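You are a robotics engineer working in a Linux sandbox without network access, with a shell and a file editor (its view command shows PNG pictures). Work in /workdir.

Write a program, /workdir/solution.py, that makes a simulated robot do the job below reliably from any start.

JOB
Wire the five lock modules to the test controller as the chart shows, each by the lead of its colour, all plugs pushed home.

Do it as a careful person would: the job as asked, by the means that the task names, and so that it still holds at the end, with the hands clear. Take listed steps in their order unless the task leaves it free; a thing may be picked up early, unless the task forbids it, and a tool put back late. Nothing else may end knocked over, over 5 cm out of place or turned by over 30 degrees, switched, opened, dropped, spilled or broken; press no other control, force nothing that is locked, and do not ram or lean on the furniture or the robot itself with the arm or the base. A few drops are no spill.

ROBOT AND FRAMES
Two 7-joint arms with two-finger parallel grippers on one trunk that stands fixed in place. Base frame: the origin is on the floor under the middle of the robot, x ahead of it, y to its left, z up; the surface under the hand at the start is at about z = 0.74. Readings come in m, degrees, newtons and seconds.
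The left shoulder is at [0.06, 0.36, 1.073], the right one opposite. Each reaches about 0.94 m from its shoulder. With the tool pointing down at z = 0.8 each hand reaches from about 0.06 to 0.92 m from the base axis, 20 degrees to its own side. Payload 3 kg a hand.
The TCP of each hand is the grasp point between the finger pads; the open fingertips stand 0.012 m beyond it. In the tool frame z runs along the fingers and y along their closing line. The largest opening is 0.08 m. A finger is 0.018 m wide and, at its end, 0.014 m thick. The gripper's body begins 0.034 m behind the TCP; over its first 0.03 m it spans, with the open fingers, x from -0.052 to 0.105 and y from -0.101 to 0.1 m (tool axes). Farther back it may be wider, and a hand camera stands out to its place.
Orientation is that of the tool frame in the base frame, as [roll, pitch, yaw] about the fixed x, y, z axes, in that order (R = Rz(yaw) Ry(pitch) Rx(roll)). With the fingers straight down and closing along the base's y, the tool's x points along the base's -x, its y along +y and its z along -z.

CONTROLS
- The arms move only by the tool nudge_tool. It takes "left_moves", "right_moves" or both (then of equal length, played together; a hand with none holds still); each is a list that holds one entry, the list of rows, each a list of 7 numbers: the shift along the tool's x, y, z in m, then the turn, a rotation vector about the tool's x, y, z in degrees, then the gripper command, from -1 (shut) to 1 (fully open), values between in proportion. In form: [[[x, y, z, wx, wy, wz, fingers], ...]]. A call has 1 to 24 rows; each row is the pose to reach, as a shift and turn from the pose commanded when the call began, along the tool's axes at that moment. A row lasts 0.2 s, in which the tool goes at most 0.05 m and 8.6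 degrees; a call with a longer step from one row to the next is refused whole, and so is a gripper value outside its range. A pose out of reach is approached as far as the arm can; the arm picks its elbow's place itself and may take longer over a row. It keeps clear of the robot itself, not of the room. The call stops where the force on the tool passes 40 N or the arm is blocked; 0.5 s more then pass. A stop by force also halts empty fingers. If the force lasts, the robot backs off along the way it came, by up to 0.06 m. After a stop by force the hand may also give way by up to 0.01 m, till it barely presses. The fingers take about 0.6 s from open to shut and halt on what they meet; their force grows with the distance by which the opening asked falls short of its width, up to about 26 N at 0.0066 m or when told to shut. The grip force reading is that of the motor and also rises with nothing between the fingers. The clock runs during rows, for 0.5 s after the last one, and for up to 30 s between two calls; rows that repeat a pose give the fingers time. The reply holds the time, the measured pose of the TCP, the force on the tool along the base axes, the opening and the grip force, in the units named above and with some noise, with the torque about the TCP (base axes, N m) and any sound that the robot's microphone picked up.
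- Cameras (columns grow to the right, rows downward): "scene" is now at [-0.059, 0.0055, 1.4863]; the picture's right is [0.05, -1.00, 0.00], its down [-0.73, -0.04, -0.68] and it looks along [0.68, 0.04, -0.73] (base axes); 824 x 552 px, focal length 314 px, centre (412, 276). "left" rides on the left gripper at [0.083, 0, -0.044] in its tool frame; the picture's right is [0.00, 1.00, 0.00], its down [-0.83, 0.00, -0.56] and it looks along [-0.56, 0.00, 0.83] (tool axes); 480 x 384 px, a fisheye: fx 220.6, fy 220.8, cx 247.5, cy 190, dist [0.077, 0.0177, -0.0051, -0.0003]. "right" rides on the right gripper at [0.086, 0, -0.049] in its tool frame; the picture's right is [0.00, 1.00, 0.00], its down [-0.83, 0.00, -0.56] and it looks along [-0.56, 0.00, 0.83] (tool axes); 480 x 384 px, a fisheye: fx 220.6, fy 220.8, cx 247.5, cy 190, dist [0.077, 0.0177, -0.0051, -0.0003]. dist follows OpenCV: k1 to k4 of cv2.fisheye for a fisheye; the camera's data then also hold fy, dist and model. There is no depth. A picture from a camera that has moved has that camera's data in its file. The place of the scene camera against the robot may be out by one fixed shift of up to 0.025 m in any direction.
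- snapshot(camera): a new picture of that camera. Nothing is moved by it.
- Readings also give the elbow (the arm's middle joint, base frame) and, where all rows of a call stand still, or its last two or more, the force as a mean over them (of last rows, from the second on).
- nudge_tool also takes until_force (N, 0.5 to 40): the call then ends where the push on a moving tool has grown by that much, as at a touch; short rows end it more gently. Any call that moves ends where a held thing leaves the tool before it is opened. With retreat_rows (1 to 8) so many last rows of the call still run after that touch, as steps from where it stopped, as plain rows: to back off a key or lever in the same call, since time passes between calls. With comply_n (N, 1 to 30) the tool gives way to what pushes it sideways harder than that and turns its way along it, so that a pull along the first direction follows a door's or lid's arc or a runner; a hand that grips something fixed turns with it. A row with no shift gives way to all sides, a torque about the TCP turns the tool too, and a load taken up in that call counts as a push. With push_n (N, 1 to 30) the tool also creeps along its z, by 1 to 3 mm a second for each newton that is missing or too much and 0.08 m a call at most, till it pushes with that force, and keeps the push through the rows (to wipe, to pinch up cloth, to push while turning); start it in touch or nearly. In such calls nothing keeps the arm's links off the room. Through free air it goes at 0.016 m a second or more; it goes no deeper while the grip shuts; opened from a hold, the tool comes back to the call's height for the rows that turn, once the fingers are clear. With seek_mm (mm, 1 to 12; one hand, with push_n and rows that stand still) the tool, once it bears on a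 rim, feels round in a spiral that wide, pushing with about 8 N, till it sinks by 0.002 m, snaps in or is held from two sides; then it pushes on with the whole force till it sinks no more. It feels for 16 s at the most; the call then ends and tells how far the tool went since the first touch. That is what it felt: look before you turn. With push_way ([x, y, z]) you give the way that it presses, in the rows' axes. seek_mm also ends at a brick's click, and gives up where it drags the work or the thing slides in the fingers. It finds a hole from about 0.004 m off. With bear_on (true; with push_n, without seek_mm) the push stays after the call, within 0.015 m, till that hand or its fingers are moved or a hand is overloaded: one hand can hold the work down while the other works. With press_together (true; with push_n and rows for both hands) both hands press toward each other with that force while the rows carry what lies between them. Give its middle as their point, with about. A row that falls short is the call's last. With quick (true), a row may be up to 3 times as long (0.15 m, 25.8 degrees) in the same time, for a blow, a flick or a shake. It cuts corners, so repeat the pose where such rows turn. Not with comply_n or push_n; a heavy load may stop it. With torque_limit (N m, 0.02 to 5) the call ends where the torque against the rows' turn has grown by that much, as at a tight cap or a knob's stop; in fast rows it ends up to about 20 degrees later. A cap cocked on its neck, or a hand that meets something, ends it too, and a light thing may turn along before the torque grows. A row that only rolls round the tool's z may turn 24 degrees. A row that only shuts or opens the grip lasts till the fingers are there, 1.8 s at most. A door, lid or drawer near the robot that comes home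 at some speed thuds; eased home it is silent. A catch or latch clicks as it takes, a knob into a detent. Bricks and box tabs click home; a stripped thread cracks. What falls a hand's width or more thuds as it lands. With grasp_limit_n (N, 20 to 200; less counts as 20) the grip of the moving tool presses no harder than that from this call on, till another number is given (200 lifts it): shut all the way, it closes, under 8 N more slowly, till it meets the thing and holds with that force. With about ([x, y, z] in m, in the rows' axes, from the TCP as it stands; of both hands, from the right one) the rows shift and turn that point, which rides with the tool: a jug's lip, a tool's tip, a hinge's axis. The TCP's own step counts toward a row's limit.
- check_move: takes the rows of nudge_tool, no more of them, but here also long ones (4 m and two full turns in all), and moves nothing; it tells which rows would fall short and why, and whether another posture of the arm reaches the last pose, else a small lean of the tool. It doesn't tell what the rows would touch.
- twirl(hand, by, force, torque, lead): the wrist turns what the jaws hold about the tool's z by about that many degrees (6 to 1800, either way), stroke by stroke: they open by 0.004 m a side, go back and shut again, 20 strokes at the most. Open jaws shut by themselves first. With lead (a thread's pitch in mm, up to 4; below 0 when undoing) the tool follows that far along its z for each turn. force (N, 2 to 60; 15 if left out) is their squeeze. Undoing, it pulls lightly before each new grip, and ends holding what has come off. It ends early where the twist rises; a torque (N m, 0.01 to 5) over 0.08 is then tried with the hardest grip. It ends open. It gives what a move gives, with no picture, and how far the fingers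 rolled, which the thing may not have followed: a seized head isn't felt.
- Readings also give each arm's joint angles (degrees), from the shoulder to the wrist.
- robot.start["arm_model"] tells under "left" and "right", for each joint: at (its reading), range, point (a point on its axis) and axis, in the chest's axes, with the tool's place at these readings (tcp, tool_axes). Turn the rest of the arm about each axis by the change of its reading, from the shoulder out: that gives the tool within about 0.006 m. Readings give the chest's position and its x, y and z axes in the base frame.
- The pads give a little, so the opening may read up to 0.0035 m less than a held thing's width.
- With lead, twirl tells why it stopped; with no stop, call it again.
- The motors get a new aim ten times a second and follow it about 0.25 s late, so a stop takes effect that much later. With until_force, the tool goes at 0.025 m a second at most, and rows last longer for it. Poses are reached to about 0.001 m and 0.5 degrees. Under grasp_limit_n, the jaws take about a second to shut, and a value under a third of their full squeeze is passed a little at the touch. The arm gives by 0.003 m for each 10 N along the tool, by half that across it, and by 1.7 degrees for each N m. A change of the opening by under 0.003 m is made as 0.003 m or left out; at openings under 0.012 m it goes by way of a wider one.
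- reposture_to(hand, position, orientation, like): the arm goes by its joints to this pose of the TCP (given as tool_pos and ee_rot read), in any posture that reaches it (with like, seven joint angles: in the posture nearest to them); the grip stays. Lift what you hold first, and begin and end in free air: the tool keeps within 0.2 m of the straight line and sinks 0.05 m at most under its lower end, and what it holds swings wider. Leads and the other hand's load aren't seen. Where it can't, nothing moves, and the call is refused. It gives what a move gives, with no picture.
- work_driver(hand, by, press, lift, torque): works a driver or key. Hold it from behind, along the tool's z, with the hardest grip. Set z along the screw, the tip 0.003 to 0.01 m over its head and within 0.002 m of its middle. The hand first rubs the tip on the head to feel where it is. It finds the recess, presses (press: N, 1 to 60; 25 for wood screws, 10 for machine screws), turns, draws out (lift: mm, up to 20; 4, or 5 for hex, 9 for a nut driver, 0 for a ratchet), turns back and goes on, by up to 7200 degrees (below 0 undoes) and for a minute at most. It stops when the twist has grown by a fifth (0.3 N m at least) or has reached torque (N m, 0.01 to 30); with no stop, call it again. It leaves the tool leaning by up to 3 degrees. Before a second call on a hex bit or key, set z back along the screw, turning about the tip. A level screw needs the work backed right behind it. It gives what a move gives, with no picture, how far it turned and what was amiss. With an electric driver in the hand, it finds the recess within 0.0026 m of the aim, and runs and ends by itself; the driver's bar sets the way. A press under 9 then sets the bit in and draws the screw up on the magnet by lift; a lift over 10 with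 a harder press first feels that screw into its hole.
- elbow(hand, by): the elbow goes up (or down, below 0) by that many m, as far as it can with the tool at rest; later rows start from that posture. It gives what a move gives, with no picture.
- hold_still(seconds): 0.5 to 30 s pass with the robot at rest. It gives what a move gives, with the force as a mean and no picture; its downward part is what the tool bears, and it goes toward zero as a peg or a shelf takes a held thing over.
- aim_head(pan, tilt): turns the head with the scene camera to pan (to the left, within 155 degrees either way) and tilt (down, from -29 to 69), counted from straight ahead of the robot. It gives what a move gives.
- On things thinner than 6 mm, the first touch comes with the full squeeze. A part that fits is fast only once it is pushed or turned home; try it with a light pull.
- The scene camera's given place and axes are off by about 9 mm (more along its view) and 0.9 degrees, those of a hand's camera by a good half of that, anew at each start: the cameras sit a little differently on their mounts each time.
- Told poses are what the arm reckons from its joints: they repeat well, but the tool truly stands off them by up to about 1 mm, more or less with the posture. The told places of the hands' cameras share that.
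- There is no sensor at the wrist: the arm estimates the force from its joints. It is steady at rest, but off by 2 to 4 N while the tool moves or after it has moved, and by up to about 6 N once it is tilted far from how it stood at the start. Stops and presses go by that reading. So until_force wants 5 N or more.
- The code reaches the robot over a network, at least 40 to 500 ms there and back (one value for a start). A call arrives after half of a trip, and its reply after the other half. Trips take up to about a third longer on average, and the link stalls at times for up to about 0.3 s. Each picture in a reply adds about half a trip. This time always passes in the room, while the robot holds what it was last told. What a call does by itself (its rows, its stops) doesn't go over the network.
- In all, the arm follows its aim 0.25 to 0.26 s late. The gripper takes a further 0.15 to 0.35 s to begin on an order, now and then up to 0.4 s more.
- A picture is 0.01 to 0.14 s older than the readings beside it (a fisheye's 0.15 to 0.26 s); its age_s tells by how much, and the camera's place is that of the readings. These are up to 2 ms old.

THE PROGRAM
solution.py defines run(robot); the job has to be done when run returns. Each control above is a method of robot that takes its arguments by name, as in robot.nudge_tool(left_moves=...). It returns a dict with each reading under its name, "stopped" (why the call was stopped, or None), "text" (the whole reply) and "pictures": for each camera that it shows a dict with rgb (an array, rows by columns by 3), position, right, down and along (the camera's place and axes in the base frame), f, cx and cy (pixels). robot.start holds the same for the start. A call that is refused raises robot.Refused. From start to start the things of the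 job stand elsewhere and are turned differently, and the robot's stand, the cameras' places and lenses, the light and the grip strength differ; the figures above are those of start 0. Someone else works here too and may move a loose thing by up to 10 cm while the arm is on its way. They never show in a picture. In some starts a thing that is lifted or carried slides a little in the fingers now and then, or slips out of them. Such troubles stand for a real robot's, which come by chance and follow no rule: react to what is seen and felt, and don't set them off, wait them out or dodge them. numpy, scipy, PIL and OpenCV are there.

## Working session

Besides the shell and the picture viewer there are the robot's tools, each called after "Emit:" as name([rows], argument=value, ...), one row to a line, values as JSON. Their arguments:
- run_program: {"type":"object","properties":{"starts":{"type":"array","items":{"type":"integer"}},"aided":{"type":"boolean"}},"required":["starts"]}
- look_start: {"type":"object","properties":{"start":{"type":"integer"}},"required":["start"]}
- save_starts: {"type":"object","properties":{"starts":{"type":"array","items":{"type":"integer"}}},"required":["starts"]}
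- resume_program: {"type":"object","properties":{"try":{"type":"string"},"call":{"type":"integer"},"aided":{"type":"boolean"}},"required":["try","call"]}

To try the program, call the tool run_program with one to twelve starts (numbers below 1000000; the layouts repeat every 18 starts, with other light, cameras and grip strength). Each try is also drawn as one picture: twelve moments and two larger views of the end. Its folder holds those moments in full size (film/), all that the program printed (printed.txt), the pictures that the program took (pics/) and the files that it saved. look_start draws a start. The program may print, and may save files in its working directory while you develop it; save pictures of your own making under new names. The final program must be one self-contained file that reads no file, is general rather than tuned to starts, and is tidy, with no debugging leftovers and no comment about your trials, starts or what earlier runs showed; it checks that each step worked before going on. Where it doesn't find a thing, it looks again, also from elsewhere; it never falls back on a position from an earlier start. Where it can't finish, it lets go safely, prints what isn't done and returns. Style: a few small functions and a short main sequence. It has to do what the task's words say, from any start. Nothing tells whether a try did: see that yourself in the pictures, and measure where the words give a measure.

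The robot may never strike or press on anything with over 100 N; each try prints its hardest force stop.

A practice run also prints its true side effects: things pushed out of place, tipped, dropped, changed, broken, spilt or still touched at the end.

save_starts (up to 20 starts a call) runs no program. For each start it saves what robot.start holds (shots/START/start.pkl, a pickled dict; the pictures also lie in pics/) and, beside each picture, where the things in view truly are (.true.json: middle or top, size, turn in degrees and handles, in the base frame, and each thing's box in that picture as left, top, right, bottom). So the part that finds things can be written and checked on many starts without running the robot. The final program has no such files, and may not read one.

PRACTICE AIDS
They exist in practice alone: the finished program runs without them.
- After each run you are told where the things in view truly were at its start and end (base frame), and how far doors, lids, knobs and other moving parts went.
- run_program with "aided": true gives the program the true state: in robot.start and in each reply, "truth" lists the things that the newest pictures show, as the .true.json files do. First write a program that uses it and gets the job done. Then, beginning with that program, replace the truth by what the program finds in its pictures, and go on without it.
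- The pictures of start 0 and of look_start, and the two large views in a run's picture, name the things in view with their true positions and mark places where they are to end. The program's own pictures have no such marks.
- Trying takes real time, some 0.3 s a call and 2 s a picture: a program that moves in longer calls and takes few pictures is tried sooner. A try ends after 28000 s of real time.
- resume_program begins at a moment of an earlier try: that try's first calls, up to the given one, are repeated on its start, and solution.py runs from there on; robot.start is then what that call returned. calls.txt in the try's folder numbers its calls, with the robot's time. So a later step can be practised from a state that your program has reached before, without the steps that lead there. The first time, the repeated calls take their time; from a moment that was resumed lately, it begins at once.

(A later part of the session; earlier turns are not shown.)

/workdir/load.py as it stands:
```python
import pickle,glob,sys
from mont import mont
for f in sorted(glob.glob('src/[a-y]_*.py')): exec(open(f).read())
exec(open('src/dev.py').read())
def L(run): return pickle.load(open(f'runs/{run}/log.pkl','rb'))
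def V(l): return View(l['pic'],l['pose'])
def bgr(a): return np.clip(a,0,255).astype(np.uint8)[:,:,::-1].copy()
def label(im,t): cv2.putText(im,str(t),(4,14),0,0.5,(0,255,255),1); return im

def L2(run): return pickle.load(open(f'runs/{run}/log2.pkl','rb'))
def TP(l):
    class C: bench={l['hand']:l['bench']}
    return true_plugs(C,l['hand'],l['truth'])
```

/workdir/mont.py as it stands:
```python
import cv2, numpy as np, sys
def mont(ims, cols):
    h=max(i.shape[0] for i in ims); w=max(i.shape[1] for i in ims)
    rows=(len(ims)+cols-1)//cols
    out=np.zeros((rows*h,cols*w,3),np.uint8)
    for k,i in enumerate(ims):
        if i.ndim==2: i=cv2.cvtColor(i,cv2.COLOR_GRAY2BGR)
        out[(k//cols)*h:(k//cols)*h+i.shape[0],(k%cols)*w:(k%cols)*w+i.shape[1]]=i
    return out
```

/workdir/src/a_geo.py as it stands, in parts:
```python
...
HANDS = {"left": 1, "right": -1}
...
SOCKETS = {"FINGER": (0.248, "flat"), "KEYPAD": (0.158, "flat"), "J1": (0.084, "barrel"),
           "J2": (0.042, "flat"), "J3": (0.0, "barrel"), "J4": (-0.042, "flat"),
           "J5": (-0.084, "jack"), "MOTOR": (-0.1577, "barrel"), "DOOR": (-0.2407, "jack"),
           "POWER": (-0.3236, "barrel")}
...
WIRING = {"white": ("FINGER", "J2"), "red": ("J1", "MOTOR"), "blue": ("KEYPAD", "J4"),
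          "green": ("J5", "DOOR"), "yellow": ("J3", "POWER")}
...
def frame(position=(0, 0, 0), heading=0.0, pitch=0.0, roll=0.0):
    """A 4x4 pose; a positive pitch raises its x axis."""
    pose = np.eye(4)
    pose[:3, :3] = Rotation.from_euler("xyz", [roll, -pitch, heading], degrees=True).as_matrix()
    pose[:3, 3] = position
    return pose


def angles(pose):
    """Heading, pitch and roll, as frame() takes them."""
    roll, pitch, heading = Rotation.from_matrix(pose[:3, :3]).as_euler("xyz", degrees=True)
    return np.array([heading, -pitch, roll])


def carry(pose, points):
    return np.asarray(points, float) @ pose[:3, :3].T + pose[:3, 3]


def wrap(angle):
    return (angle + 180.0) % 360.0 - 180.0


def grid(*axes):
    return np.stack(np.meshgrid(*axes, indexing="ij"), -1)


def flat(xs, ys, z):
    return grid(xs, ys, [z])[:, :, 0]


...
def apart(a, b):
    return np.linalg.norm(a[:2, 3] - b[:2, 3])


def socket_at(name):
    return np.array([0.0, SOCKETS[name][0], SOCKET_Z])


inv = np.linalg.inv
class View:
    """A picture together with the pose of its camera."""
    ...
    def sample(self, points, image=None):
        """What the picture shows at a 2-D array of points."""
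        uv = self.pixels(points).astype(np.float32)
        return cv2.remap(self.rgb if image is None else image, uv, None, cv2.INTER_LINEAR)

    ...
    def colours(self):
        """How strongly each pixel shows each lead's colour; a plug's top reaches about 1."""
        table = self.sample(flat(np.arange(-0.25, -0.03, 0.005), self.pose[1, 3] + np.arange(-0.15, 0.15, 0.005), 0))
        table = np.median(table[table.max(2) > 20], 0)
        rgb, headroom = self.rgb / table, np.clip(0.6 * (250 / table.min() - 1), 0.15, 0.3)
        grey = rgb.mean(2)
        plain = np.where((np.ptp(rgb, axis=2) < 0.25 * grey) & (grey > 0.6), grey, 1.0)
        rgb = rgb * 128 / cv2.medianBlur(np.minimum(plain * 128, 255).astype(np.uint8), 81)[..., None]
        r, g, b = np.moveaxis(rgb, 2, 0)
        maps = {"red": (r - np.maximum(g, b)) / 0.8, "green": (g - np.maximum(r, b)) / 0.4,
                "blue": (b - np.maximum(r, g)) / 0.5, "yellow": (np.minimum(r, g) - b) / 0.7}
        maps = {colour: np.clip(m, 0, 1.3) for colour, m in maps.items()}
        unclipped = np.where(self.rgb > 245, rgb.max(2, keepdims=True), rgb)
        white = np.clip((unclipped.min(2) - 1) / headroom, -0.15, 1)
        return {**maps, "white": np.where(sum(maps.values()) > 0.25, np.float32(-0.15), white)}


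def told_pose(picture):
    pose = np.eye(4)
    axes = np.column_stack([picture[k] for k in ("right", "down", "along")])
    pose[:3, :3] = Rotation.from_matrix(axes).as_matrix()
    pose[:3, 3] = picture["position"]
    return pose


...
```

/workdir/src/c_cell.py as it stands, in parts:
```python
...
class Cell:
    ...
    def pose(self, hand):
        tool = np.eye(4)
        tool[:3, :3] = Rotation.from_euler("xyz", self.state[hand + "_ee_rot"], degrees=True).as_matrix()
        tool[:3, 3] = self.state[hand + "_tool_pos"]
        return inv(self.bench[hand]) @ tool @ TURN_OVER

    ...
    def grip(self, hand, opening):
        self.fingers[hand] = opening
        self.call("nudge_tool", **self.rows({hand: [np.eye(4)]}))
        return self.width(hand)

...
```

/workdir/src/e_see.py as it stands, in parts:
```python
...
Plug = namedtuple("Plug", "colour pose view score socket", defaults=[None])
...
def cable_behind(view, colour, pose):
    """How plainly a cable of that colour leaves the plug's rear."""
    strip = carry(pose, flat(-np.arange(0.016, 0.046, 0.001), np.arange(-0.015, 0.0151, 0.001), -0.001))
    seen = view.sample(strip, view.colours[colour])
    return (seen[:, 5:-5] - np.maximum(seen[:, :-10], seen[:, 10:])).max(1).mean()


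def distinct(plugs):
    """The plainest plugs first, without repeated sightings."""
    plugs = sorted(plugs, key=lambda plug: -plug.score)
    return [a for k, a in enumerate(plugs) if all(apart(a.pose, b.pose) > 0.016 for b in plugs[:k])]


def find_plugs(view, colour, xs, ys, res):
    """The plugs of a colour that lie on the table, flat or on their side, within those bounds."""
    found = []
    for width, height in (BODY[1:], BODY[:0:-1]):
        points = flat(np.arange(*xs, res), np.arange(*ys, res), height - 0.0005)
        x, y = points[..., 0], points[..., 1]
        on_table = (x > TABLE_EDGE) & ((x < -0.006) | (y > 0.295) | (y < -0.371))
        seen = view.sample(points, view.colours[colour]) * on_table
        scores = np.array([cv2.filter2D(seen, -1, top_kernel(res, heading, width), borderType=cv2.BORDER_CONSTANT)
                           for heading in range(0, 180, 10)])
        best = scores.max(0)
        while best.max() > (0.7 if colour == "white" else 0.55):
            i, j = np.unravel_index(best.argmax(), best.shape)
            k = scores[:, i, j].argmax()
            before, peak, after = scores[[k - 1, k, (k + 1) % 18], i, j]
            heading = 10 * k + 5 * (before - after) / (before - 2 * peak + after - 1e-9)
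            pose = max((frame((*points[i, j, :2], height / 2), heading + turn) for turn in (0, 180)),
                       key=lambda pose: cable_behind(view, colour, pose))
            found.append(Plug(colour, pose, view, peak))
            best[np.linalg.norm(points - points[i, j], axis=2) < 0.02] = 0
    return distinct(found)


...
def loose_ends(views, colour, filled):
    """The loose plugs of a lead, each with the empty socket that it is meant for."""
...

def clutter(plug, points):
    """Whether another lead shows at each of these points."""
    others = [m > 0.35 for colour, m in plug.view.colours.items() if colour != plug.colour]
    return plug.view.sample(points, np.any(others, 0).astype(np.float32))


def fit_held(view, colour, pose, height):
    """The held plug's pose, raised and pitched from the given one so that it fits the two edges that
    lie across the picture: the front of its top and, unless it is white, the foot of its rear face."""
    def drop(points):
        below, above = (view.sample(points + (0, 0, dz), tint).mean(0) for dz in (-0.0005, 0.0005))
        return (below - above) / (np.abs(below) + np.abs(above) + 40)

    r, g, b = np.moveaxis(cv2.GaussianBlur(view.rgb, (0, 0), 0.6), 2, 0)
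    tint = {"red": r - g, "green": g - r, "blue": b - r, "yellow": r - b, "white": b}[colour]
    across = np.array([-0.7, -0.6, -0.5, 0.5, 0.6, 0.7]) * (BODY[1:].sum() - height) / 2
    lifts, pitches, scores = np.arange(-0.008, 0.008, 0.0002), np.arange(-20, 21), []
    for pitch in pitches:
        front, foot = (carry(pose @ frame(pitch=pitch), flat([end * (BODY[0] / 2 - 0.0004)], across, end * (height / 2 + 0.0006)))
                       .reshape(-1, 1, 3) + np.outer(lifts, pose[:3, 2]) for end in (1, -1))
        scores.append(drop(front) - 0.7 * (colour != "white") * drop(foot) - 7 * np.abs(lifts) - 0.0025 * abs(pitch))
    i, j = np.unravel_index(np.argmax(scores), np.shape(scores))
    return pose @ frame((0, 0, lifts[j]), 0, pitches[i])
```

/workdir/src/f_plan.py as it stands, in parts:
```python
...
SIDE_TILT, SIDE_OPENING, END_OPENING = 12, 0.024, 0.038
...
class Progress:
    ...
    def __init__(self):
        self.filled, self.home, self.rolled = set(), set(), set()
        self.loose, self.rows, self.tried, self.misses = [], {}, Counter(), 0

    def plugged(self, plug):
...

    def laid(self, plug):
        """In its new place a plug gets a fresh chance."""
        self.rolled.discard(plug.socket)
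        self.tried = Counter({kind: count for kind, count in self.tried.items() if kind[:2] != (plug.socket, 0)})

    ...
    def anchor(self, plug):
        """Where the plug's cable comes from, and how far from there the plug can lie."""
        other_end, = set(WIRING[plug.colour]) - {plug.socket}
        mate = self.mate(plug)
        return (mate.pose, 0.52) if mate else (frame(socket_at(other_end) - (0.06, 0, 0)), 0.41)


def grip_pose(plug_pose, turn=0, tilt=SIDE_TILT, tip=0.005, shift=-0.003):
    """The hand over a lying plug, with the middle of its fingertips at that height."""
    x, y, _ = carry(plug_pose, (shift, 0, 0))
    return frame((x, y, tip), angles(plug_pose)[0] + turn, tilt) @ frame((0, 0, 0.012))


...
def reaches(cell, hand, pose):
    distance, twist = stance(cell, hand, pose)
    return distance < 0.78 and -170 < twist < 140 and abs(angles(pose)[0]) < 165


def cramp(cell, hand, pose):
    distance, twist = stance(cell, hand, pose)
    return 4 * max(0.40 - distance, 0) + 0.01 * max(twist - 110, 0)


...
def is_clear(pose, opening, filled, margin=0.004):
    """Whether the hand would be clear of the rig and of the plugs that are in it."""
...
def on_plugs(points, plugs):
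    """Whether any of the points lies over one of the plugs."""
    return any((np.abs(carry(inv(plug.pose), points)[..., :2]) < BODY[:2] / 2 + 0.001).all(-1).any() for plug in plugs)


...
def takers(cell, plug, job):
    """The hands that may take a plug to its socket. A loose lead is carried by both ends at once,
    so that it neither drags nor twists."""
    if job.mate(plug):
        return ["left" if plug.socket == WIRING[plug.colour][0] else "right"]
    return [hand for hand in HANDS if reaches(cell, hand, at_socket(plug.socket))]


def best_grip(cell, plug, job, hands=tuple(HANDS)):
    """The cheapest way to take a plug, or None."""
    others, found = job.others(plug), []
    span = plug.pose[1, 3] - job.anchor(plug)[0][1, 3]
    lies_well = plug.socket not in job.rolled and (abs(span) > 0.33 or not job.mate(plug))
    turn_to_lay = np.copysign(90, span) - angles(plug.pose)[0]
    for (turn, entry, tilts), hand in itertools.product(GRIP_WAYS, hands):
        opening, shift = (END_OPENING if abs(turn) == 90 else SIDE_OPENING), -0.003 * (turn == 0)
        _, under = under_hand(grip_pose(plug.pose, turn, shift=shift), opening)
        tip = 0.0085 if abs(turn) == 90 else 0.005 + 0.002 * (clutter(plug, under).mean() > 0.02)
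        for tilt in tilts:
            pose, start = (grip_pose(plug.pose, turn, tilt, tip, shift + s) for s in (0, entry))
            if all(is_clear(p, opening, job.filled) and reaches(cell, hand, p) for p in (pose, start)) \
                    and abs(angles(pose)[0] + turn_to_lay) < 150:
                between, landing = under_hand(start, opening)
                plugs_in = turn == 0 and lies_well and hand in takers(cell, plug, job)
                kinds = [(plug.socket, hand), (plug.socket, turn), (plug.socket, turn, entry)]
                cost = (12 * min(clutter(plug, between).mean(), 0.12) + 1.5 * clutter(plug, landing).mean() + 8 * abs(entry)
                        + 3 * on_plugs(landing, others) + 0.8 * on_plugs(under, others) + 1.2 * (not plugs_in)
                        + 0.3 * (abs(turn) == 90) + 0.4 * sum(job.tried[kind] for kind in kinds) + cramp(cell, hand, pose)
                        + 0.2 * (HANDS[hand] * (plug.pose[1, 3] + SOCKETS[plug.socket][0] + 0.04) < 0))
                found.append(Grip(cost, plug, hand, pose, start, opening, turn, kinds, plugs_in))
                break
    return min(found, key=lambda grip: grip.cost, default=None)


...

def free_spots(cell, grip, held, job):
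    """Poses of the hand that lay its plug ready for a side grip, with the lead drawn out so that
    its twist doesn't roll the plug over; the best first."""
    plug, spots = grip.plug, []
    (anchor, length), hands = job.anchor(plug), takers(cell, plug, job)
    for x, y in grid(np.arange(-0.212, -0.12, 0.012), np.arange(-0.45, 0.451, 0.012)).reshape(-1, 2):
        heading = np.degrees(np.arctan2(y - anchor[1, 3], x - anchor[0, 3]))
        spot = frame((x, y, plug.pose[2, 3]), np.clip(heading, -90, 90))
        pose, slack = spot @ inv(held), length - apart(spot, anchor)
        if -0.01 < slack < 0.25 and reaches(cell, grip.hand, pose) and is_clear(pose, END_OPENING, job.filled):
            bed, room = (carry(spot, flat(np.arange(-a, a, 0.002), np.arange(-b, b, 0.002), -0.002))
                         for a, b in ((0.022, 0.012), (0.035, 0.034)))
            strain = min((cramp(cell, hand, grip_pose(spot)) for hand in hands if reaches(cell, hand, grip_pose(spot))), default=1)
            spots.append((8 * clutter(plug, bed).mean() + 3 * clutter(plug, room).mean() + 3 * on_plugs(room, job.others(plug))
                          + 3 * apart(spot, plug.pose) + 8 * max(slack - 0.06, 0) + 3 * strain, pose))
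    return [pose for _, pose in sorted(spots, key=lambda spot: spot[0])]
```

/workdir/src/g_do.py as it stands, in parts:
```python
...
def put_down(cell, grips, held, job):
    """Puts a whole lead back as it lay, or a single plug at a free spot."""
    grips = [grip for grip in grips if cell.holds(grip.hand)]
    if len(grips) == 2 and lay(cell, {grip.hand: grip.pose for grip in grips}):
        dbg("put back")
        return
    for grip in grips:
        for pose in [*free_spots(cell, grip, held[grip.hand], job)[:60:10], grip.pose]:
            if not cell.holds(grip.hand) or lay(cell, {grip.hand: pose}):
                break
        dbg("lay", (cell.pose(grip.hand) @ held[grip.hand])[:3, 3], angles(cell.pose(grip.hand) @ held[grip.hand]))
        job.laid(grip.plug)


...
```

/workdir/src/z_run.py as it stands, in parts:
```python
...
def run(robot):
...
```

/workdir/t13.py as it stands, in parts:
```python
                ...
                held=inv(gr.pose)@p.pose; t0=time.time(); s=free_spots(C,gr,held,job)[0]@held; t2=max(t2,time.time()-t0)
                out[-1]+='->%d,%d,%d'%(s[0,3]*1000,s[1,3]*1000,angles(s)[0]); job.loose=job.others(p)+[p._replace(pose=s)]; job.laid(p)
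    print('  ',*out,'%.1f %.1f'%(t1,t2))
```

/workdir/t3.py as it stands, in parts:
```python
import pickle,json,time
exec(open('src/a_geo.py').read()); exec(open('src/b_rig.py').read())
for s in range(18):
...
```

View /workdir/v/a.png

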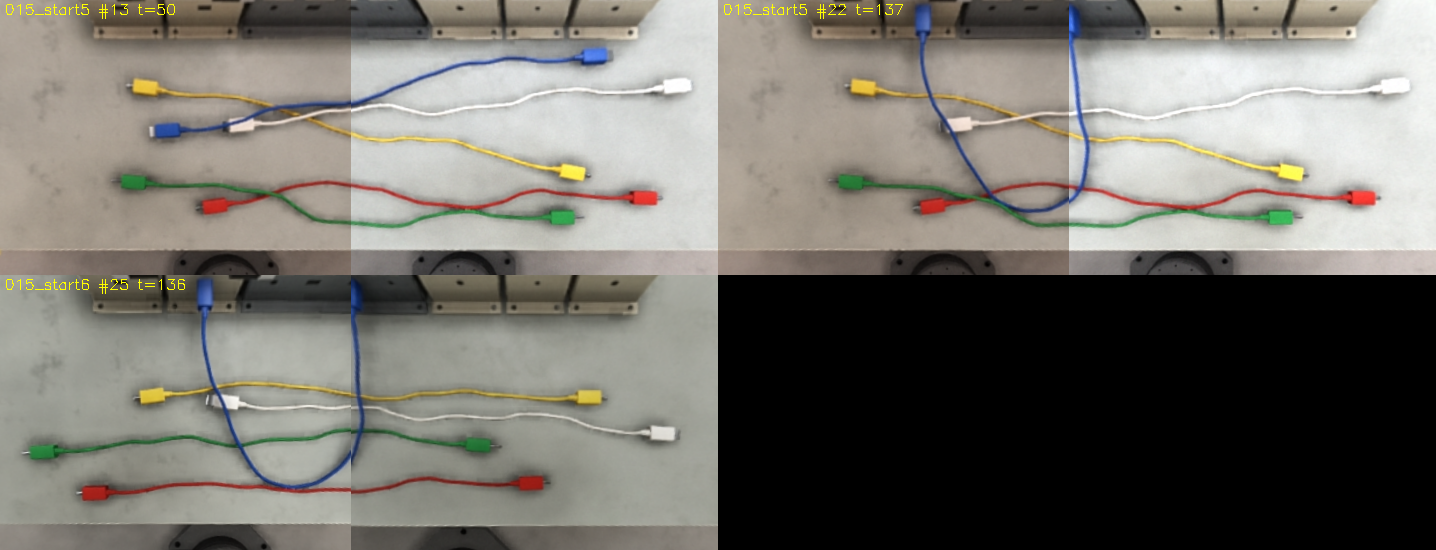

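```bash
cd /workdir && ls runs | tr '\n' ' ' && cat > t21.py <<'E'
# detection test on logged surveys and close looks
exec(open('load.py').read())
import os
from multiprocessing import Pool
for a in sys.argv[1:]:
    if '=' in a: exec(a)
runs=[r[5:] for r in sorted(glob.glob('runs/01[3-9]_*')+glob.glob('runs/02*_*')) if os.path.exists(r+'/log.pkl')]
def one(run):
    g=L(run); out=[]; C=[]
    for k,l in enumerate(g):
        if not l['truth']: continue
        if l['tag']=='survey' and l['hand']=='left' and 'close' not in sys.argv:
            views=[V(l),V(g[k+1])]
            T=distinct([Plug(c,p,None,0) for q in (l,g[k+1]) for c,p in TP(q)])
            filled={n for n in SOCKETS if any(apart(t.pose,frame(socket_at(n)-(0.013,0,0)))<0.012 and t.pose[2,3]>0.03 for t in T)}
            T=[t for t in T if not(t.pose[2,3]>0.03 and t.pose[0,3]>-0.03)]
            if not T or (k>10 and g[k-1]['tag']=='survey'): continue
            for c in WIRING:
                found=loose_ends(views,c,filled)
                for p in found:
                    t=min([t for t in T if t.colour==c],key=lambda t:apart(t.pose,p.pose),default=None)
                    if t is None or apart(t.pose,p.pose)>0.02: out.append(f'{run[1:3]}.{run[9:]}#{k}{c[0]}FALSE({p.score:.2f})')
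                    elif apart(t.pose,p.pose)>0.008 or 20<abs(wrap(angles(t.pose)[0]-angles(p.pose)[0]))<160: out.append(f'{run[1:3]}.{run[9:]}#{k}{c[0]}off')
                for t in T:
                    if t.colour==c and all(apart(t.pose,p.pose)>0.02 for p in found): out.append(f'{run[1:3]}.{run[9:]}#{k}{c[0]}MISS')
        if l['tag']=='look_closely' and 'survey' not in sys.argv:
            v=V(l); P=TP(l)
            if not P: continue
            c,t=min(P,key=lambda q:apart(q[1],l['grip'])); x,y=t[:2,3]
            if apart(t,l['grip'])>0.025: continue
            s=[p for p in find_plugs(v,c,(x-0.035,x+0.035),(y-0.035,y+0.035),0.0005) if apart(p.pose,t)<0.025]
            if not s: out.append(f'{run[1:3]}.{run[9:]}c{k}{c[0]}MISS'); continue
            d=inv(frame(t[:3,3],angles(t)[0]))@s[0].pose; h=(angles(d)[0]+90)%180-90
            C.append([d[0,3]*1000,d[1,3]*1000,h])
            if abs(d[0,3])>0.0045 or abs(d[1,3])>0.004 or abs(h)>9: out.append(f'{run[1:3]}.{run[9:]}c{k}{c[0]}({d[0,3]*1000:.0f},{d[1,3]*1000:.0f},{h:.0f})')
    return out,C
cv2.setNumThreads(1)
R=Pool(2).map(one,runs,1)
print(*[o for r in R for o in r[0]])
C=np.array([c for r in R for c in r[1]])
if len(C): print(len(C),np.round(C.mean(0),1),np.round(C.std(0),2))
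E
time python3 t21.py
```

```text
002_start0 003_start0 004_start0 005_start0 006_start0 007_start0 008_start14 008_start16 008_start4 008_start5 009_start0 009_start14 009_start16 009_start4 009_start5 009_start9 010_start9 011_start4 012_start4 013_start1 013_start14 013_start16 013_start2 013_start3 013_start4 013_start6 013_start7 013_start9 014_start1 014_start11 014_start14 014_start16 014_start4 014_start7 015_start0 015_start14 015_start2 015_start3 015_start5 015_start6 13.1#39boff 13.1#43boff 13.1c45b(1,1,64) 13.1#46boff 13.1#49boff 13.1#53boff 13.1#57boff 13.1#65boff 13.1c67b(-1,1,53) 13.1#68boff 13.1c70b(-9,0,-1) 13.1#71boff 13.1c73b(-6,2,-41) 13.1c80b(0,7,1) 13.1c83b(-0,8,0) 13.1#84bMISS 13.14c70b(2,-4,-4) 13.16#92yoff 13.3#17boff 13.3#21boff 13.3c23b(-9,2,-11) 13.3c85b(13,5,-11) 13.3c88bMISS 13.3c93b(0,5,-8) 13.4#49boff 13.4c51b(-25,1,-4) 13.4#56goff 13.4#59gMISS 13.6#22woff 13.6#25woff 13.6#25yoff 13.6#29woff 13.6#32woff 13.6#35woff 13.6#38woff 13.6#41woff 13.6#44woff 13.6#48woff 13.6#51woff 13.6#55woff 13.6c57w(-1,1,-30) 13.6#58woff 13.6c60w(-1,1,-45) 13.6#61wMISS 13.6c74w(1,1,-10) 13.6#75woff 13.6c77w(0,-0,82) 13.6#78woff 13.6c80w(0,0,87) 13.6#81woff 13.6c83w(0,0,70) 13.6#84woff 13.6#88woff 13.6#92woff 13.6c94w(0,-1,-33) 13.6#95woff 13.6c97w(0,0,-57) 13.7#13yMISS 13.7#28boff 13.7c30b(-1,1,-53) 13.7#47goff 13.9#10roff 13.9#13roff 13.9#25roff 13.9#46yoff 13.9c48y(1,-3,-44) 13.9#50yoff 13.9c52y(0,-3,-51) 13.9#54yoff 13.9c56y(-1,-1,43) 13.9c63w(1,4,-1) 13.9#68wMISS 13.9#72wMISS 13.9#75wMISS 13.9#79wMISS 13.9#83wMISS 13.9#87wMISS 13.9#91wMISS 13.9#96wMISS 14.14c12b(1,4,2) 14.14#30woff 14.14c46b(5,-1,-4) 14.14#47boff 14.7#13yMISS 14.7#16wMISS 15.2#31woff 15.2c33w(-10,-3,14) 15.2#35woff 15.5#13wFALSE(0.83) 15.5#13wMISS 15.5#22wFALSE(0.87) 15.5#22wMISS 15.5c40y(-14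,-1,11) 15.6#25woff
367 [0.3 0.3 0.1] [ 2.18  1.39 11.11]
real	3m1.769s
user	5m54.700s
sys	0m3.298s
```

```bash
cd /workdir && python3 - <<'E'
s=open('src/e_see.py').read()
s=s.replace('''def find_plugs(view, colour, xs, ys, res):''','''def clutter(view, colour, points):
    """Whether a lead of another colour shows at each of these points."""
    others = [m > 0.35 for name, m in view.colours.items() if name != colour]
    return view.sample(points, np.any(others, 0).astype(np.float32))


def uncovered(view, colour, points, res):
    """The colour at a grid of points, carried on under other cables that lie across it."""
    def disc(radius):
        return cv2.getStructuringElement(cv2.MORPH_ELLIPSE, (2 * round(radius / res) + 1,) * 2)

    seen = view.sample(points, view.colours[colour])
    covered = cv2.dilate(clutter(view, colour, points), disc(CD)) > 0.5
    guess = np.maximum(cv2.morphologyEx(seen, cv2.MORPH_CLOSE, disc(CR)), DW * cv2.dilate(seen, disc(DR)))
    return np.where(covered, guess, seen)


def find_plugs(view, colour, xs, ys, res):''')
s=s.replace("seen = view.sample(points, view.colours[colour]) * on_table","seen = uncovered(view, colour, points, res) * on_table")
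s=s.replace("found.append(Plug(colour, pose, view, peak))","found.append(Plug(colour, pose, view, peak + CW * min(cable_behind(view, colour, pose), 0.5)))")
i=s.index('def clutter(plug, points)'); j=s.index('def fit_held')
s=s[:i]+s[j:]
s+='CD, CR, DW, DR, CW = 0.001, 0.005, 0.5, 0.004, 0.6\n'
open('src/e_see.py','w').write(s)
for f in ('src/f_plan.py','src/g_do.py'):
    s=open(f).read().replace('clutter(plug, ','clutter(plug.view, plug.colour, ')
    open(f,'w').write(s)
E
time python3 t21.py
```

```text
13.1#39boff 13.1#43boff 13.1c45b(1,1,64) 13.1#46boff 13.1#49boff 13.1#53boff 13.1#57boff 13.1#65boff 13.1c67b(-1,1,53) 13.1#68boff 13.1c70b(-9,0,-1) 13.1#71boff 13.1c73b(-6,2,-41) 13.1c80b(1,7,0) 13.1c83b(-0,8,0) 13.1#84bMISS 13.3#17boff 13.3#21boff 13.3c23b(-9,2,-11) 13.3c85b(13,5,-11) 13.3c88bMISS 13.3c93b(0,5,-8) 13.4#49boff 13.4c51b(-25,1,-4) 13.6#22woff 13.6#25woff 13.6#29woff 13.6#32woff 13.6#35woff 13.6#38woff 13.6#41woff 13.6#44woff 13.6#48woff 13.6#51woff 13.6#55woff 13.6c57w(-1,1,-30) 13.6#58woff 13.6c60w(-1,1,-45) 13.6#61wMISS 13.6c74w(1,1,-10) 13.6#75woff 13.6c77w(0,-0,82) 13.6#78woff 13.6c80w(0,0,87) 13.6#81woff 13.6c83w(0,0,70) 13.6#84woff 13.6#88woff 13.6#92woff 13.6c94w(0,-1,-33) 13.6#95woff 13.6c97w(0,0,-57) 13.7#13yMISS 13.7#28boff 13.7c30b(-1,1,-53) 13.7#47goff 13.9#10roff 13.9#13roff 13.9#25roff 13.9#46yoff 13.9c48y(1,-3,-44) 13.9#50yoff 13.9c52y(0,-3,-51) 13.9#54yoff 13.9c56y(-1,-0,43) 13.9c63w(1,4,-1) 13.9#68wMISS 13.9#72wMISS 13.9#75wMISS 13.9#79wMISS 13.9#83wMISS 13.9#87wMISS 13.9#91wMISS 13.9#96wMISS 14.14c12b(1,4,1) 14.14#30woff 14.14#47boff 14.7#13yMISS 15.5#22wFALSE(1.06) 15.5#22wMISS
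367 [ 0.3  0.3 -0. ] [ 1.99  1.36 11.07]
real	3m14.244s
user	6m18.515s
sys	0m3.938s
```

```bash
cd /workdir && cat > t22.py <<'E'
exec(open('load.py').read())
g=L('015_start5'); ims=[]
for k in (23,22):
    v=V(g[k]); pts=flat(np.arange(0.03,-0.32,-0.0012),np.arange(0.1,-0.5,-0.0012)+(0.35 if k==22 else 0),0.011)
    a=v.sample(pts); w=v.sample(pts,v.colours['white'])
    print(np.round(a[200:290:5,70]).astype(int)[:,1], np.round(w[200:290:5,70],1))
    ims+= [bgr(a), bgr(np.dstack([(w+0.15)*220]*3))]
cv2.imwrite('v/a.png',mont(ims,2))
E
python3 t22.py
```

```text
[222 191  81 177 134 209 226 230 230 232 163 156 158 159 161 155 152 154] [-0.1 -0.2 -0.2 -0.2 -0.1 -0.2  0.4  0.6  0.9  1.  -0.2 -0.2 -0.2 -0.2
 -0.2 -0.2 -0.2 -0.2]
[162 160 158 157 159 157 154 158 156 158 137 138 140 138 135 131 129 133] [ 0.1  0.   0.   0.   0.   0.  -0.   0.1  0.1  0.1 -0.2 -0.1 -0.1 -0.1
 -0.1 -0.1 -0.1 -0.1]
```

View /workdir/v/a.png

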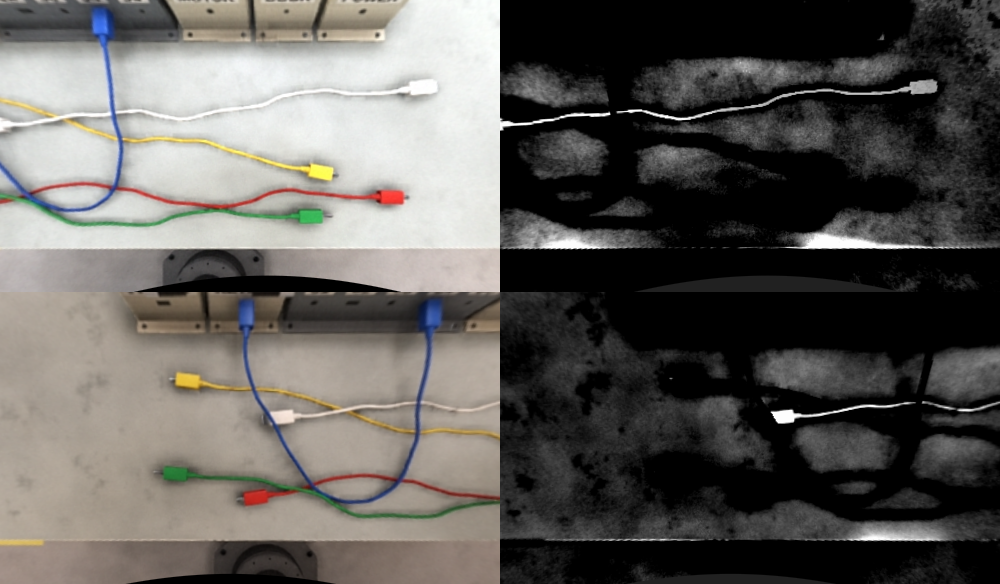

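Emit:
save_starts(starts=[100,101,102,103,104,105,106,107,108,109,110,111,112,113,114,115,116,117,118,119])

```text
shots/100: start.pkl, pics/000_scene.true.json, pics/000_right.true.json, pics/000_left.true.json
shots/101: start.pkl, pics/000_scene.true.json, pics/000_right.true.json, pics/000_left.true.json
shots/102: start.pkl, pics/000_scene.true.json, pics/000_right.true.json, pics/000_left.true.json
shots/103: start.pkl, pics/000_scene.true.json, pics/000_right.true.json, pics/000_left.true.json
shots/104: start.pkl, pics/000_scene.true.json, pics/000_right.true.json, pics/000_left.true.json
shots/105: start.pkl, pics/000_scene.true.json, pics/000_right.true.json, pics/000_left.true.json
shots/106: start.pkl, pics/000_scene.true.json, pics/000_right.true.json, pics/000_left.true.json
shots/107: start.pkl, pics/000_scene.true.json, pics/000_right.true.json, pics/000_left.true.json
shots/108: start.pkl, pics/000_scene.true.json, pics/000_right.true.json, pics/000_left.true.json
shots/109: start.pkl, pics/000_scene.true.json, pics/000_right.true.json, pics/000_left.true.json
shots/110: start.pkl, pics/000_scene.true.json, pics/000_right.true.json, pics/000_left.true.json
shots/111: start.pkl, pics/000_scene.true.json, pics/000_right.true.json, pics/000_left.true.json
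shots/112: start.pkl, pics/000_scene.true.json, pics/000_right.true.json, pics/000_left.true.json
shots/113: start.pkl, pics/000_scene.true.json, pics/000_right.true.json, pics/000_left.true.json
shots/114: start.pkl, pics/000_scene.true.json, pics/000_right.true.json, pics/000_left.true.json
shots/115: start.pkl, pics/000_scene.true.json, pics/000_right.true.json, pics/000_left.true.json
shots/116: start.pkl, pics/000_scene.true.json, pics/000_right.true.json, pics/000_left.true.json
shots/117: start.pkl, pics/000_scene.true.json, pics/000_right.true.json, pics/000_left.true.json
shots/118: start.pkl, pics/000_scene.true.json, pics/000_right.true.json, pics/000_left.true.json
shots/119: start.pkl, pics/000_scene.true.json, pics/000_right.true.json, pics/000_left.true.json
```

```bash
cd /workdir && ls shots | tr '\n' ' '; cat > t23.py <<'E'
exec(open('load.py').read())
out=[]
for d in sorted(glob.glob('shots/*/start.pkl'),key=lambda s:int(s.split('/')[1])):
    s=pickle.load(open(d,'rb')); r=[]
    for h in HANDS:
        p=s['pictures'][h]; v=View(p,told_pose(p))
        a=v.sample(flat(np.arange(0.48,0.56,0.005),v.pose[1,3]+np.arange(-0.1,0.1,0.005),0.74))
        r.append(int(np.median(a.max(2))))
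    out.append('%s:%d,%d'%(d.split('/')[1],*r))
print(*out)
for run in ['015_start5','015_start0','015_start2','015_start3','015_start6','015_start14','014_start1','014_start4','014_start7','014_start11','014_start16','013_start9']:
    g=L(run); r=[]
    for l in g[10:12]:
        v=V(l); a=v.sample(flat(np.arange(-0.25,-0.03,0.005),v.pose[1,3]+np.arange(-0.15,0.15,0.005),0)); r.append(np.median(a,(0,1)).astype(int))
    print(run,*r)
E
python3 t23.py
```

```text
0 1 10 100 101 102 103 104 105 106 107 108 109 11 110 111 112 113 114 115 116 117 118 119 12 13 14 15 16 17 2 3 4 5 6 7 8 9 0:128,139 1:129,172 2:204,203 3:147,152 4:166,166 5:179,228 6:182,174 7:145,237 8:146,169 9:200,171 10:160,154 11:151,134 12:135,149 13:151,178 14:125,169 15:137,138 16:173,212 17:151,152 100:123,135 101:132,141 102:132,154 103:146,154 104:106,113 105:214,199 106:173,183 107:130,136 108:145,193 109:157,193 110:134,195 111:125,126 112:152,153 113:152,158 114:117,159 115:150,166 116:154,164 117:129,150 118:133,128 119:166,204
015_start5 [168 157 145] [197 198 193]
015_start0 [120 117 110] [112 113 108]
015_start2 [174 183 178] [141 157 163]
015_start3 [130 141 144] [139 151 156]
015_start6 [174 175 165] [150 151 141]
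015_start14 [135 142 135] [159 169 171]
014_start1 [131 141 146] [165 183 190]
014_start4 [157 165 173] [193 196 198]
014_start7 [136 139 138] [215 169 145]
014_start11 [144 150 147] [133 135 132]
014_start16 [156 163 170] [167 175 184]
013_start9 [180 187 187] [167 177 177]
```

```bash
cd /workdir && cat > t24.py <<'E'
exec(open('load.py').read())
ims=[]
for n,h in ((5,'right'),(7,'right'),(105,'left'),(105,'right'),(119,'right'),(16,'right'),(2,'left'),(104,'left')):
    s=pickle.load(open(f'shots/{n}/start.pkl','rb')); p=s['pictures'][h]; v=View(p,told_pose(p))
    import json
    T=json.load(open(f'shots/{n}/pics/000_{h}.true.json'))
    T=T if isinstance(T,list) else T.get('things',T)
    for t in T:
        if t['name']=='white plug':
            c=np.array(t.get('centre',t.get('middle')))
            a=v.sample(flat(c[0]-np.arange(-0.04,0.04,0.0005),c[1]-np.arange(-0.04,0.04,0.0005),0.752))
            if a.min()>0:
                g=a.mean(2); print(n,h,np.round(a[g>=np.percentile(g,97)].mean(0)),np.round(np.median(a,(0,1)))); ims.append(label(bgr(a),f'{n}{h[0]}'))
g=L('015_start5'); v=V(g[23]); a=v.sample(flat(np.arange(-0.077,-0.069,0.001),np.arange(-0.414,-0.398,0.001),0.012)); print(a.mean((0,1)),a.min((0,1)))
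cv2.imwrite('v/a.png',mont(ims,7))
E
python3 t24.py
```

```text
5 right [255. 255. 255.] [219. 219. 215.]
5 right [255. 255. 255.] [230. 232. 229.]
7 right [255. 251. 214.] [242. 190. 163.]
105 left [255. 255. 255.] [214. 226. 228.]
105 right [255. 255. 255.] [198. 205. 205.]
105 right [255. 255. 255.] [194. 202. 201.]
119 right [255. 255. 254.] [178. 174. 171.]
119 right [255. 255. 254.] [197. 193. 188.]
16 right [255. 255. 255.] [165. 169. 167.]
16 right [255. 255. 255.] [201. 208. 216.]
2 left [255. 255. 255.] [203. 212. 208.]
[254.39426 254.11736 254.38402] [252.29688 251.05664 252.27539]
```

```bash
cd /workdir && python3 - <<'E'
s=open('src/a_geo.py').read()
s=s.replace('''        rgb = rgb * 128 / cv2.medianBlur(np.minimum(plain * 128, 255).astype(np.uint8), 81)[..., None]
''','''        shade = cv2.dilate(cv2.medianBlur(np.minimum(plain * 128, 255).astype(np.uint8), 81), np.ones((35, 35)))
        rgb = rgb * 128 / shade[..., None]
''')
s=s.replace('''        white = np.clip((unclipped.min(2) - 1) / headroom, -0.15, 1)
''','''        white = np.clip((unclipped.min(2) - 1) / headroom + (self.rgb.min(2) > 249), -0.15, 1)
''')
open('src/a_geo.py','w').write(s)
s=open('t21.py').read()
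s=s.replace("def one(run):\n    g=L(run);","""if 'RUNS' in globals(): runs=[r for r in runs if r[:3] in RUNS]
def one(run):
    g=L(run)
    if 'LEVEL' in globals():
        for h in HANDS:
            l=next(l for l in g if l['tag']=='survey' and l['hand']==h); v=V(l)
            m=np.median(v.sample(flat(np.arange(-0.25,-0.03,0.005),v.pose[1,3]+np.arange(-0.15,0.15,0.005),0)))
            for l in g:
                if l['hand']==h: l['pic']={**l['pic'],'rgb':np.clip(l['pic']['rgb']*(LEVEL/m),0,255).astype(np.uint8)}
    0;""")
open('t21.py','w').write(s)
E
time python3 t21.py "RUNS=['014','015']"; python3 t21.py "RUNS=['014','015']" LEVEL=212
```

```text
14.14#30woff 14.7#13yMISS 15.6#25wMISS
181 [ 0.3  0.3 -0. ] [0.83 1.05 0.75]
14.14#30woff 14.16#10yMISS 14.16#13yMISS 14.16#22yMISS 14.16#25yMISS 14.7#10wFALSE(1.17) 14.7#10wMISS 14.7#10yMISS 14.7#13wMISS 14.7#13yMISS 14.7#16wMISS 14.7#16yMISS 14.7#22wMISS 14.7#22yMISS 14.7#25wFALSE(1.19) 14.7#25wMISS 14.7#28wFALSE(1.11) 14.7#28wMISS 14.7#34wMISS 14.7c36wMISS 14.7#37wMISS 14.7c40wMISS 15.0#22yMISS
179 [ 0.4  0.3 -0. ] [0.85 1.02 0.74]
real	1m19.909s
user	2m33.062s
sys	0m1.530s
```

```bash
cd /workdir && cat > t25.py <<'E'
exec(open('load.py').read())
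ims=[]
for run,k,c,level in (('014_start7',13,'yellow',0),('015_start6',25,'white',0),('014_start16',10,'yellow',212),('015_start0',22,'yellow',212),('014_start7',10,'white',200),('014_start7',10,'yellow',200)):
    g=L(run)
    for l in g[k:k+2]:
        v=V(l)
        if level:
            m=np.median(v.sample(flat(np.arange(-0.25,-0.03,0.005),v.pose[1,3]+np.arange(-0.15,0.15,0.005),0)))
            l['pic']={**l['pic'],'rgb':np.clip(l['pic']['rgb']*(level/m),0,255).astype(np.uint8)}; v=V(l)
        P=[p for cc,p in TP(l) if cc==c and HANDS[l['hand']]*(p[1,3]+0.02)>0]
        for p in P:
            x,y=p[:2,3]; pts=flat(x-np.arange(-0.04,0.04,0.0005),y-np.arange(-0.04,0.04,0.0005),0.0115)
            a=v.sample(pts); w=v.sample(pts,v.colours[c])
            s=find_plugs(v,c,(x-0.03,x+0.03),(y-0.03,y+0.03),0.0015)
            print(run,k,l['hand'],a[75:85,75:85].mean((0,1)).round(),np.median(a,(0,1)).round(),w[75:85,75:85].mean().round(2),[round(float(q.score),2) for q in s])
            ims.append(np.vstack([label(bgr(a),run[4:]),bgr(np.dstack([(w+0.15)*180]*3))]))
cv2.imwrite('v/a.png',mont(ims,6))
E
python3 t25.py
```

```text
014_start7 13 left [189. 168.  54.] [136. 139. 138.] 1.15 [1.26]
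014_start7 13 right [255. 243. 116.] [248. 195. 164.] 0.51 []
015_start6 25 left [211. 212. 216.] [153. 154. 145.] 0.72 [1.01]
015_start6 25 right [223. 221. 214.] [158. 160. 150.] 1.0 [1.46]
014_start16 10 left [255. 255.  99.] [216. 226. 233.] 0.99 [1.11]
014_start16 10 right [255. 255. 196.] [199. 204. 199.] 0.44 []
015_start0 22 left [255. 255.  87.] [235. 230. 214.] 0.94 [1.08]
015_start0 22 right [255. 255. 122.] [222. 224. 213.] 0.81 [1.0]
014_start7 10 left [255. 255. 255.] [196. 200. 201.] 1.0 [1.44]
014_start7 10 right [255. 255. 254.] [255. 223. 191.] -0.15 []
014_start7 10 left [255. 254.  82.] [204. 210. 208.] 1.15 [1.25]
014_start7 10 right [255. 255. 130.] [255. 217. 181.] 0.37 []
```

View /workdir/v/a.png

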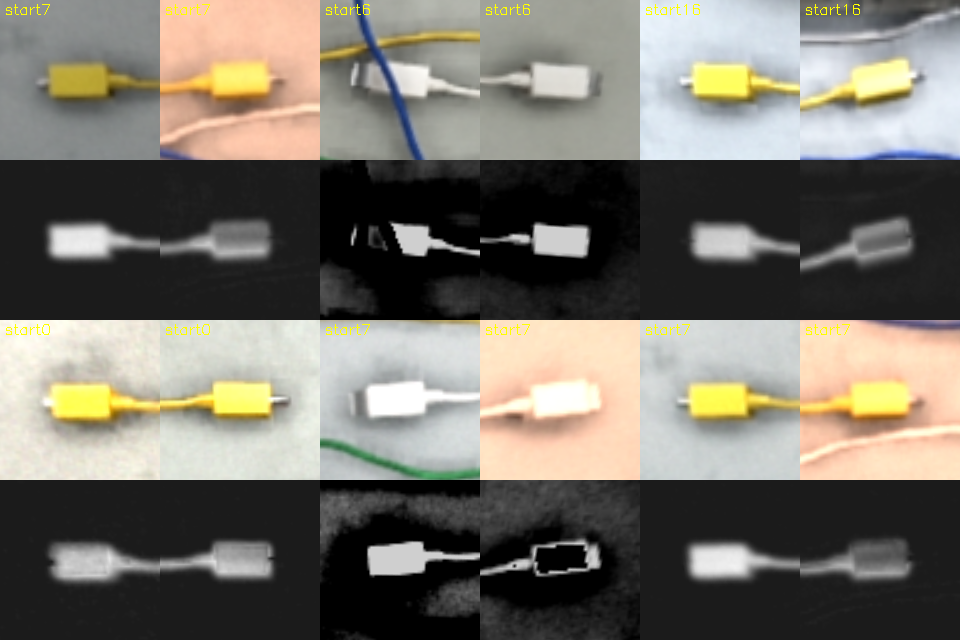

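```bash
cd /workdir && python3 - <<'E'
s=open('src/a_geo.py').read()
i=s.index('        r, g, b = np.moveaxis(rgb, 2, 0)\n        maps'); j=s.index('def told_pose')
s=s[:i]+'''        r, g, b = np.moveaxis(np.where(self.rgb > 245, rgb.max(2, keepdims=True), rgb), 2, 0)
        maps = {"red": (r - np.maximum(g, b)) / 0.7, "green": (g - np.maximum(r, b)) / 0.4,
                "blue": (b - np.maximum(r, g)) / 0.5, "yellow": (np.minimum(r, g) - b) / YD}
        maps = {colour: np.clip(m, 0, 1.2) for colour, m in maps.items()}
        white = np.clip((np.min([r, g, b], 0) - 1) / headroom + (self.rgb.min(2) > 249), -0.15, 1)
        return {**maps, "white": np.where(sum(maps.values()) > 0.25, np.float32(-0.15), white)}


'''+s[j:]
open('src/a_geo.py','w').write(s)
s=open('src/e_see.py').read()
s=s.replace('while best.max() > (0.7 if colour == "white" else 0.55):','while best.max() > 0.55:')
s=s.replace('''            best[np.linalg.norm(points - points[i, j], axis=2) < 0.02] = 0
    return distinct(found)''','''            best[np.linalg.norm(points - points[i, j], axis=2) < 0.02] = 0
    return distinct(plug for plug in found if plug.score > TH)''')
s+='YD, TH = 0.5, 0.85\n'
open('src/e_see.py','w').write(s)
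E
time python3 t21.py "RUNS=['014','015']"; python3 t21.py "RUNS=['014','015']" LEVEL=212
```

```text
14.14#30woff 14.14#44bMISS 14.14#47bMISS
181 [ 0.4  0.3 -0. ] [0.84 1.04 0.75]
14.14#30woff 14.14#44bMISS 14.14#47bMISS
181 [ 0.4  0.3 -0. ] [0.86 1.04 0.72]
real	1m20.669s
user	2m34.473s
sys	0m1.192s
```

```bash
cd /workdir && python3 - <<'E'
s=open('src/a_geo.py').read()
s=s.replace('/ YD}','/ 0.5}')
open('src/a_geo.py','w').write(s)
s=open('src/e_see.py').read()
s=s.replace('CD, CR, DW, DR, CW = 0.001, 0.005, 0.5, 0.004, 0.6\n','').replace('YD, TH = 0.5, 0.85\n','')
s=s.replace('disc(CD)','disc(0.001)').replace('disc(CR)','disc(0.005)').replace('DW * cv2','0.5 * cv2').replace('disc(DR)','disc(0.004)').replace('CW * min','0.6 * min')
s=s.replace('if plug.score > TH)','if colour != "white" or plug.score > 0.85)')
open('src/e_see.py','w').write(s)
s=open('src/f_plan.py').read()
s=s.replace('''        self.loose, self.rows, self.tried, self.misses = [], {}, Counter(), 0
''','''        self.loose, self.spots, self.rows, self.tried, self.misses = [], [], {}, Counter(), 0
''')
s=s.replace('''    def laid(self, plug):
        """In its new place a plug gets a fresh chance."""
''','''    def laid(self, plug, spot):
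        """In its new place a plug gets a fresh chance."""
        self.spots.append(plug._replace(pose=spot))
''')
i=s.index('def free_spots')
s=s[:i]+'''def free_spots(cell, grip, held, job):
    """Poses of the hand that lay its plug ready for a side grip, with the lead drawn out so that
    its twist doesn't roll the plug over; the best first."""
    plug, spots = grip.plug, []
    (anchor, length), hands = job.anchor(plug), takers(cell, plug, job)
    for x, y in grid(np.arange(-0.212, -0.12, 0.012), np.arange(-0.45, 0.451, 0.012)).reshape(-1, 2):
        heading = np.degrees(np.arctan2(y - anchor[1, 3], x - anchor[0, 3]))
        spot = frame((x, y, plug.pose[2, 3]), np.clip(heading, -90, 90))
        pose, slack = spot @ inv(held), length - apart(spot, anchor)
        if -0.01 < slack < 0.25 and reaches(cell, grip.hand, pose) and is_clear(pose, END_OPENING, job.filled):
            bed, room = (carry(spot, flat(np.arange(-a, a, 0.002), np.arange(-b, b, 0.002), -0.002))
                         for a, b in ((0.022, 0.012), (0.035, 0.034)))
            mess = 8 * clutter(plug.view, plug.colour, bed).mean() + 3 * clutter(plug.view, plug.colour, room).mean()
            retake = grip_pose(frame((x, y, 0), heading))
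            strain = min((cramp(cell, hand, retake) for hand in hands if reaches(cell, hand, retake)), default=1)
            used = sum(old.socket == plug.socket and apart(old.pose, spot) < 0.04 for old in job.spots)
            spots.append((mess + 3 * on_plugs(room, job.others(plug)) + 3 * apart(spot, plug.pose)
                          + 8 * max(slack - 0.06, 0) + 3 * strain + used, pose))
    return [pose for _, pose in sorted(spots, key=lambda spot: spot[0])]
'''
open('src/f_plan.py','w').write(s)
s=open('src/g_do.py').read()
s=s.replace('job.laid(grip.plug)','job.laid(grip.plug, cell.pose(grip.hand) @ held[grip.hand])')
open('src/g_do.py','w').write(s)
s=open('t13.py').read().replace('job.laid(p)','job.laid(p,s)')
open('t13.py','w').write(s)
E
sh build.sh; python3 t13.py 015_start3 015_start6 014_start1 014_start4 013_start9 015_start14 2>&1 | grep -v "FINGER':" | cut -c1-420
```

```text
   KEYPAD(l-90,0 R t12 1.5)->-199,102,89 J4(r90,0 R t-0 1.6)->-199,-426,-89 KEYPAD(l 0.5)+J4(r 0.6) J3(l-90,0 R t-0 3.0)->-176,210,89 POWER(r0,-24 0.4)+J3(l 0.5) FINGER(l 0.4)+J2(r 0.0) MOTOR(r 0.3)+J1(l 0.0) DOOR(r 0.1)+J5(l 0.0) 0.1 0.2
   J4(r90,0 R t-0 1.6)->-199,-353,-89 KEYPAD(l-90,0 R t-0 2.0)->-187,174,88 KEYPAD(l 0.7)+J4(r 0.4) POWER(r 0.0)+J3(l 0.1) FINGER(l 0.3)+J2(r 0.0) DOOR(r 0.1)+J5(l 0.0) MOTOR(r 0.0)+J1(l 0.0) 0.1 0.2
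   J4(r90,0 R t12 1.5)->-212,-293,-89 KEYPAD(l-90,0 R t-0 1.8)->-199,198,88 KEYPAD(l 0.6)+J4(r 0.8) POWER(r180,0 R t12 1.4)->-127,-173,-89 J3(l-90,0 R t-0 1.5)->-127,294,89 POWER(r 0.8)+J3(l 0.4) FINGER(l 0.2)+J2(r 0.0) DOOR(r 0.3)+J5(l 0.1) MOTOR(r 0.2)+J1(l 0.3) 0.1 0.2
   J4(r90,0 R t12 1.5)->-151,-305,-89 KEYPAD(l-90,0 R t12 1.5)->-127,210,87 KEYPAD(l 0.4)+J4(r 0.5) POWER(r90,0 R t-0 1.5)->-151,-293,-89 J3(l-90,0 R t-0 1.5)->-127,222,87 POWER(r 0.6)+J3(l 0.4) FINGER(l 0.1)+J2(r 0.0) DOOR(r 0.4)+J5(l 0.2) MOTOR(r 0.2)+J1(l 0.3) 0.1 0.2
   J4(r90,0 R t12 1.5)->-175,-305,-89 KEYPAD(l-90,0 R t12 1.5)->-175,162,89 KEYPAD(l 0.6)+J4(r 0.6) J2(r180,0 R t-0 1.2)->-175,-426,-89 FINGER(l180,0 R t-0 1.6)->-127,90,84 FINGER(l 1.0)+J2(r 0.5) DOOR(r0,36 0.9)+J5(l 0.0) J3(l180,0 R t-0 1.2)->-175,258,89 POWER(r 0.1)+J3(l 0.5) J1(l180,0 R t-0 1.2)->-163,102,89 MOTOR(r 0.0)+J1(l 0.9) 0.1 0.2
   J4(r90,0 R t-0 1.5)->-139,-353,-89 KEYPAD(l-90,0 R t-0 1.5)->-175,174,89 KEYPAD(l 0.8)+J4(r 0.4) J2(r180,0 R t12 1.2)->-127,-389,-89 FINGER(l0,12 1.4)+J2(r 0.4) POWER(r0,24 1.1)+J3(l0,12 0.1) J1(l180,0 R t-0 1.7)->-163,78,86 MOTOR(r 0.2)+J1(l 0.6) DOOR(r0,-12 0.4)+J5(l 0.3) 0.1 0.2
```

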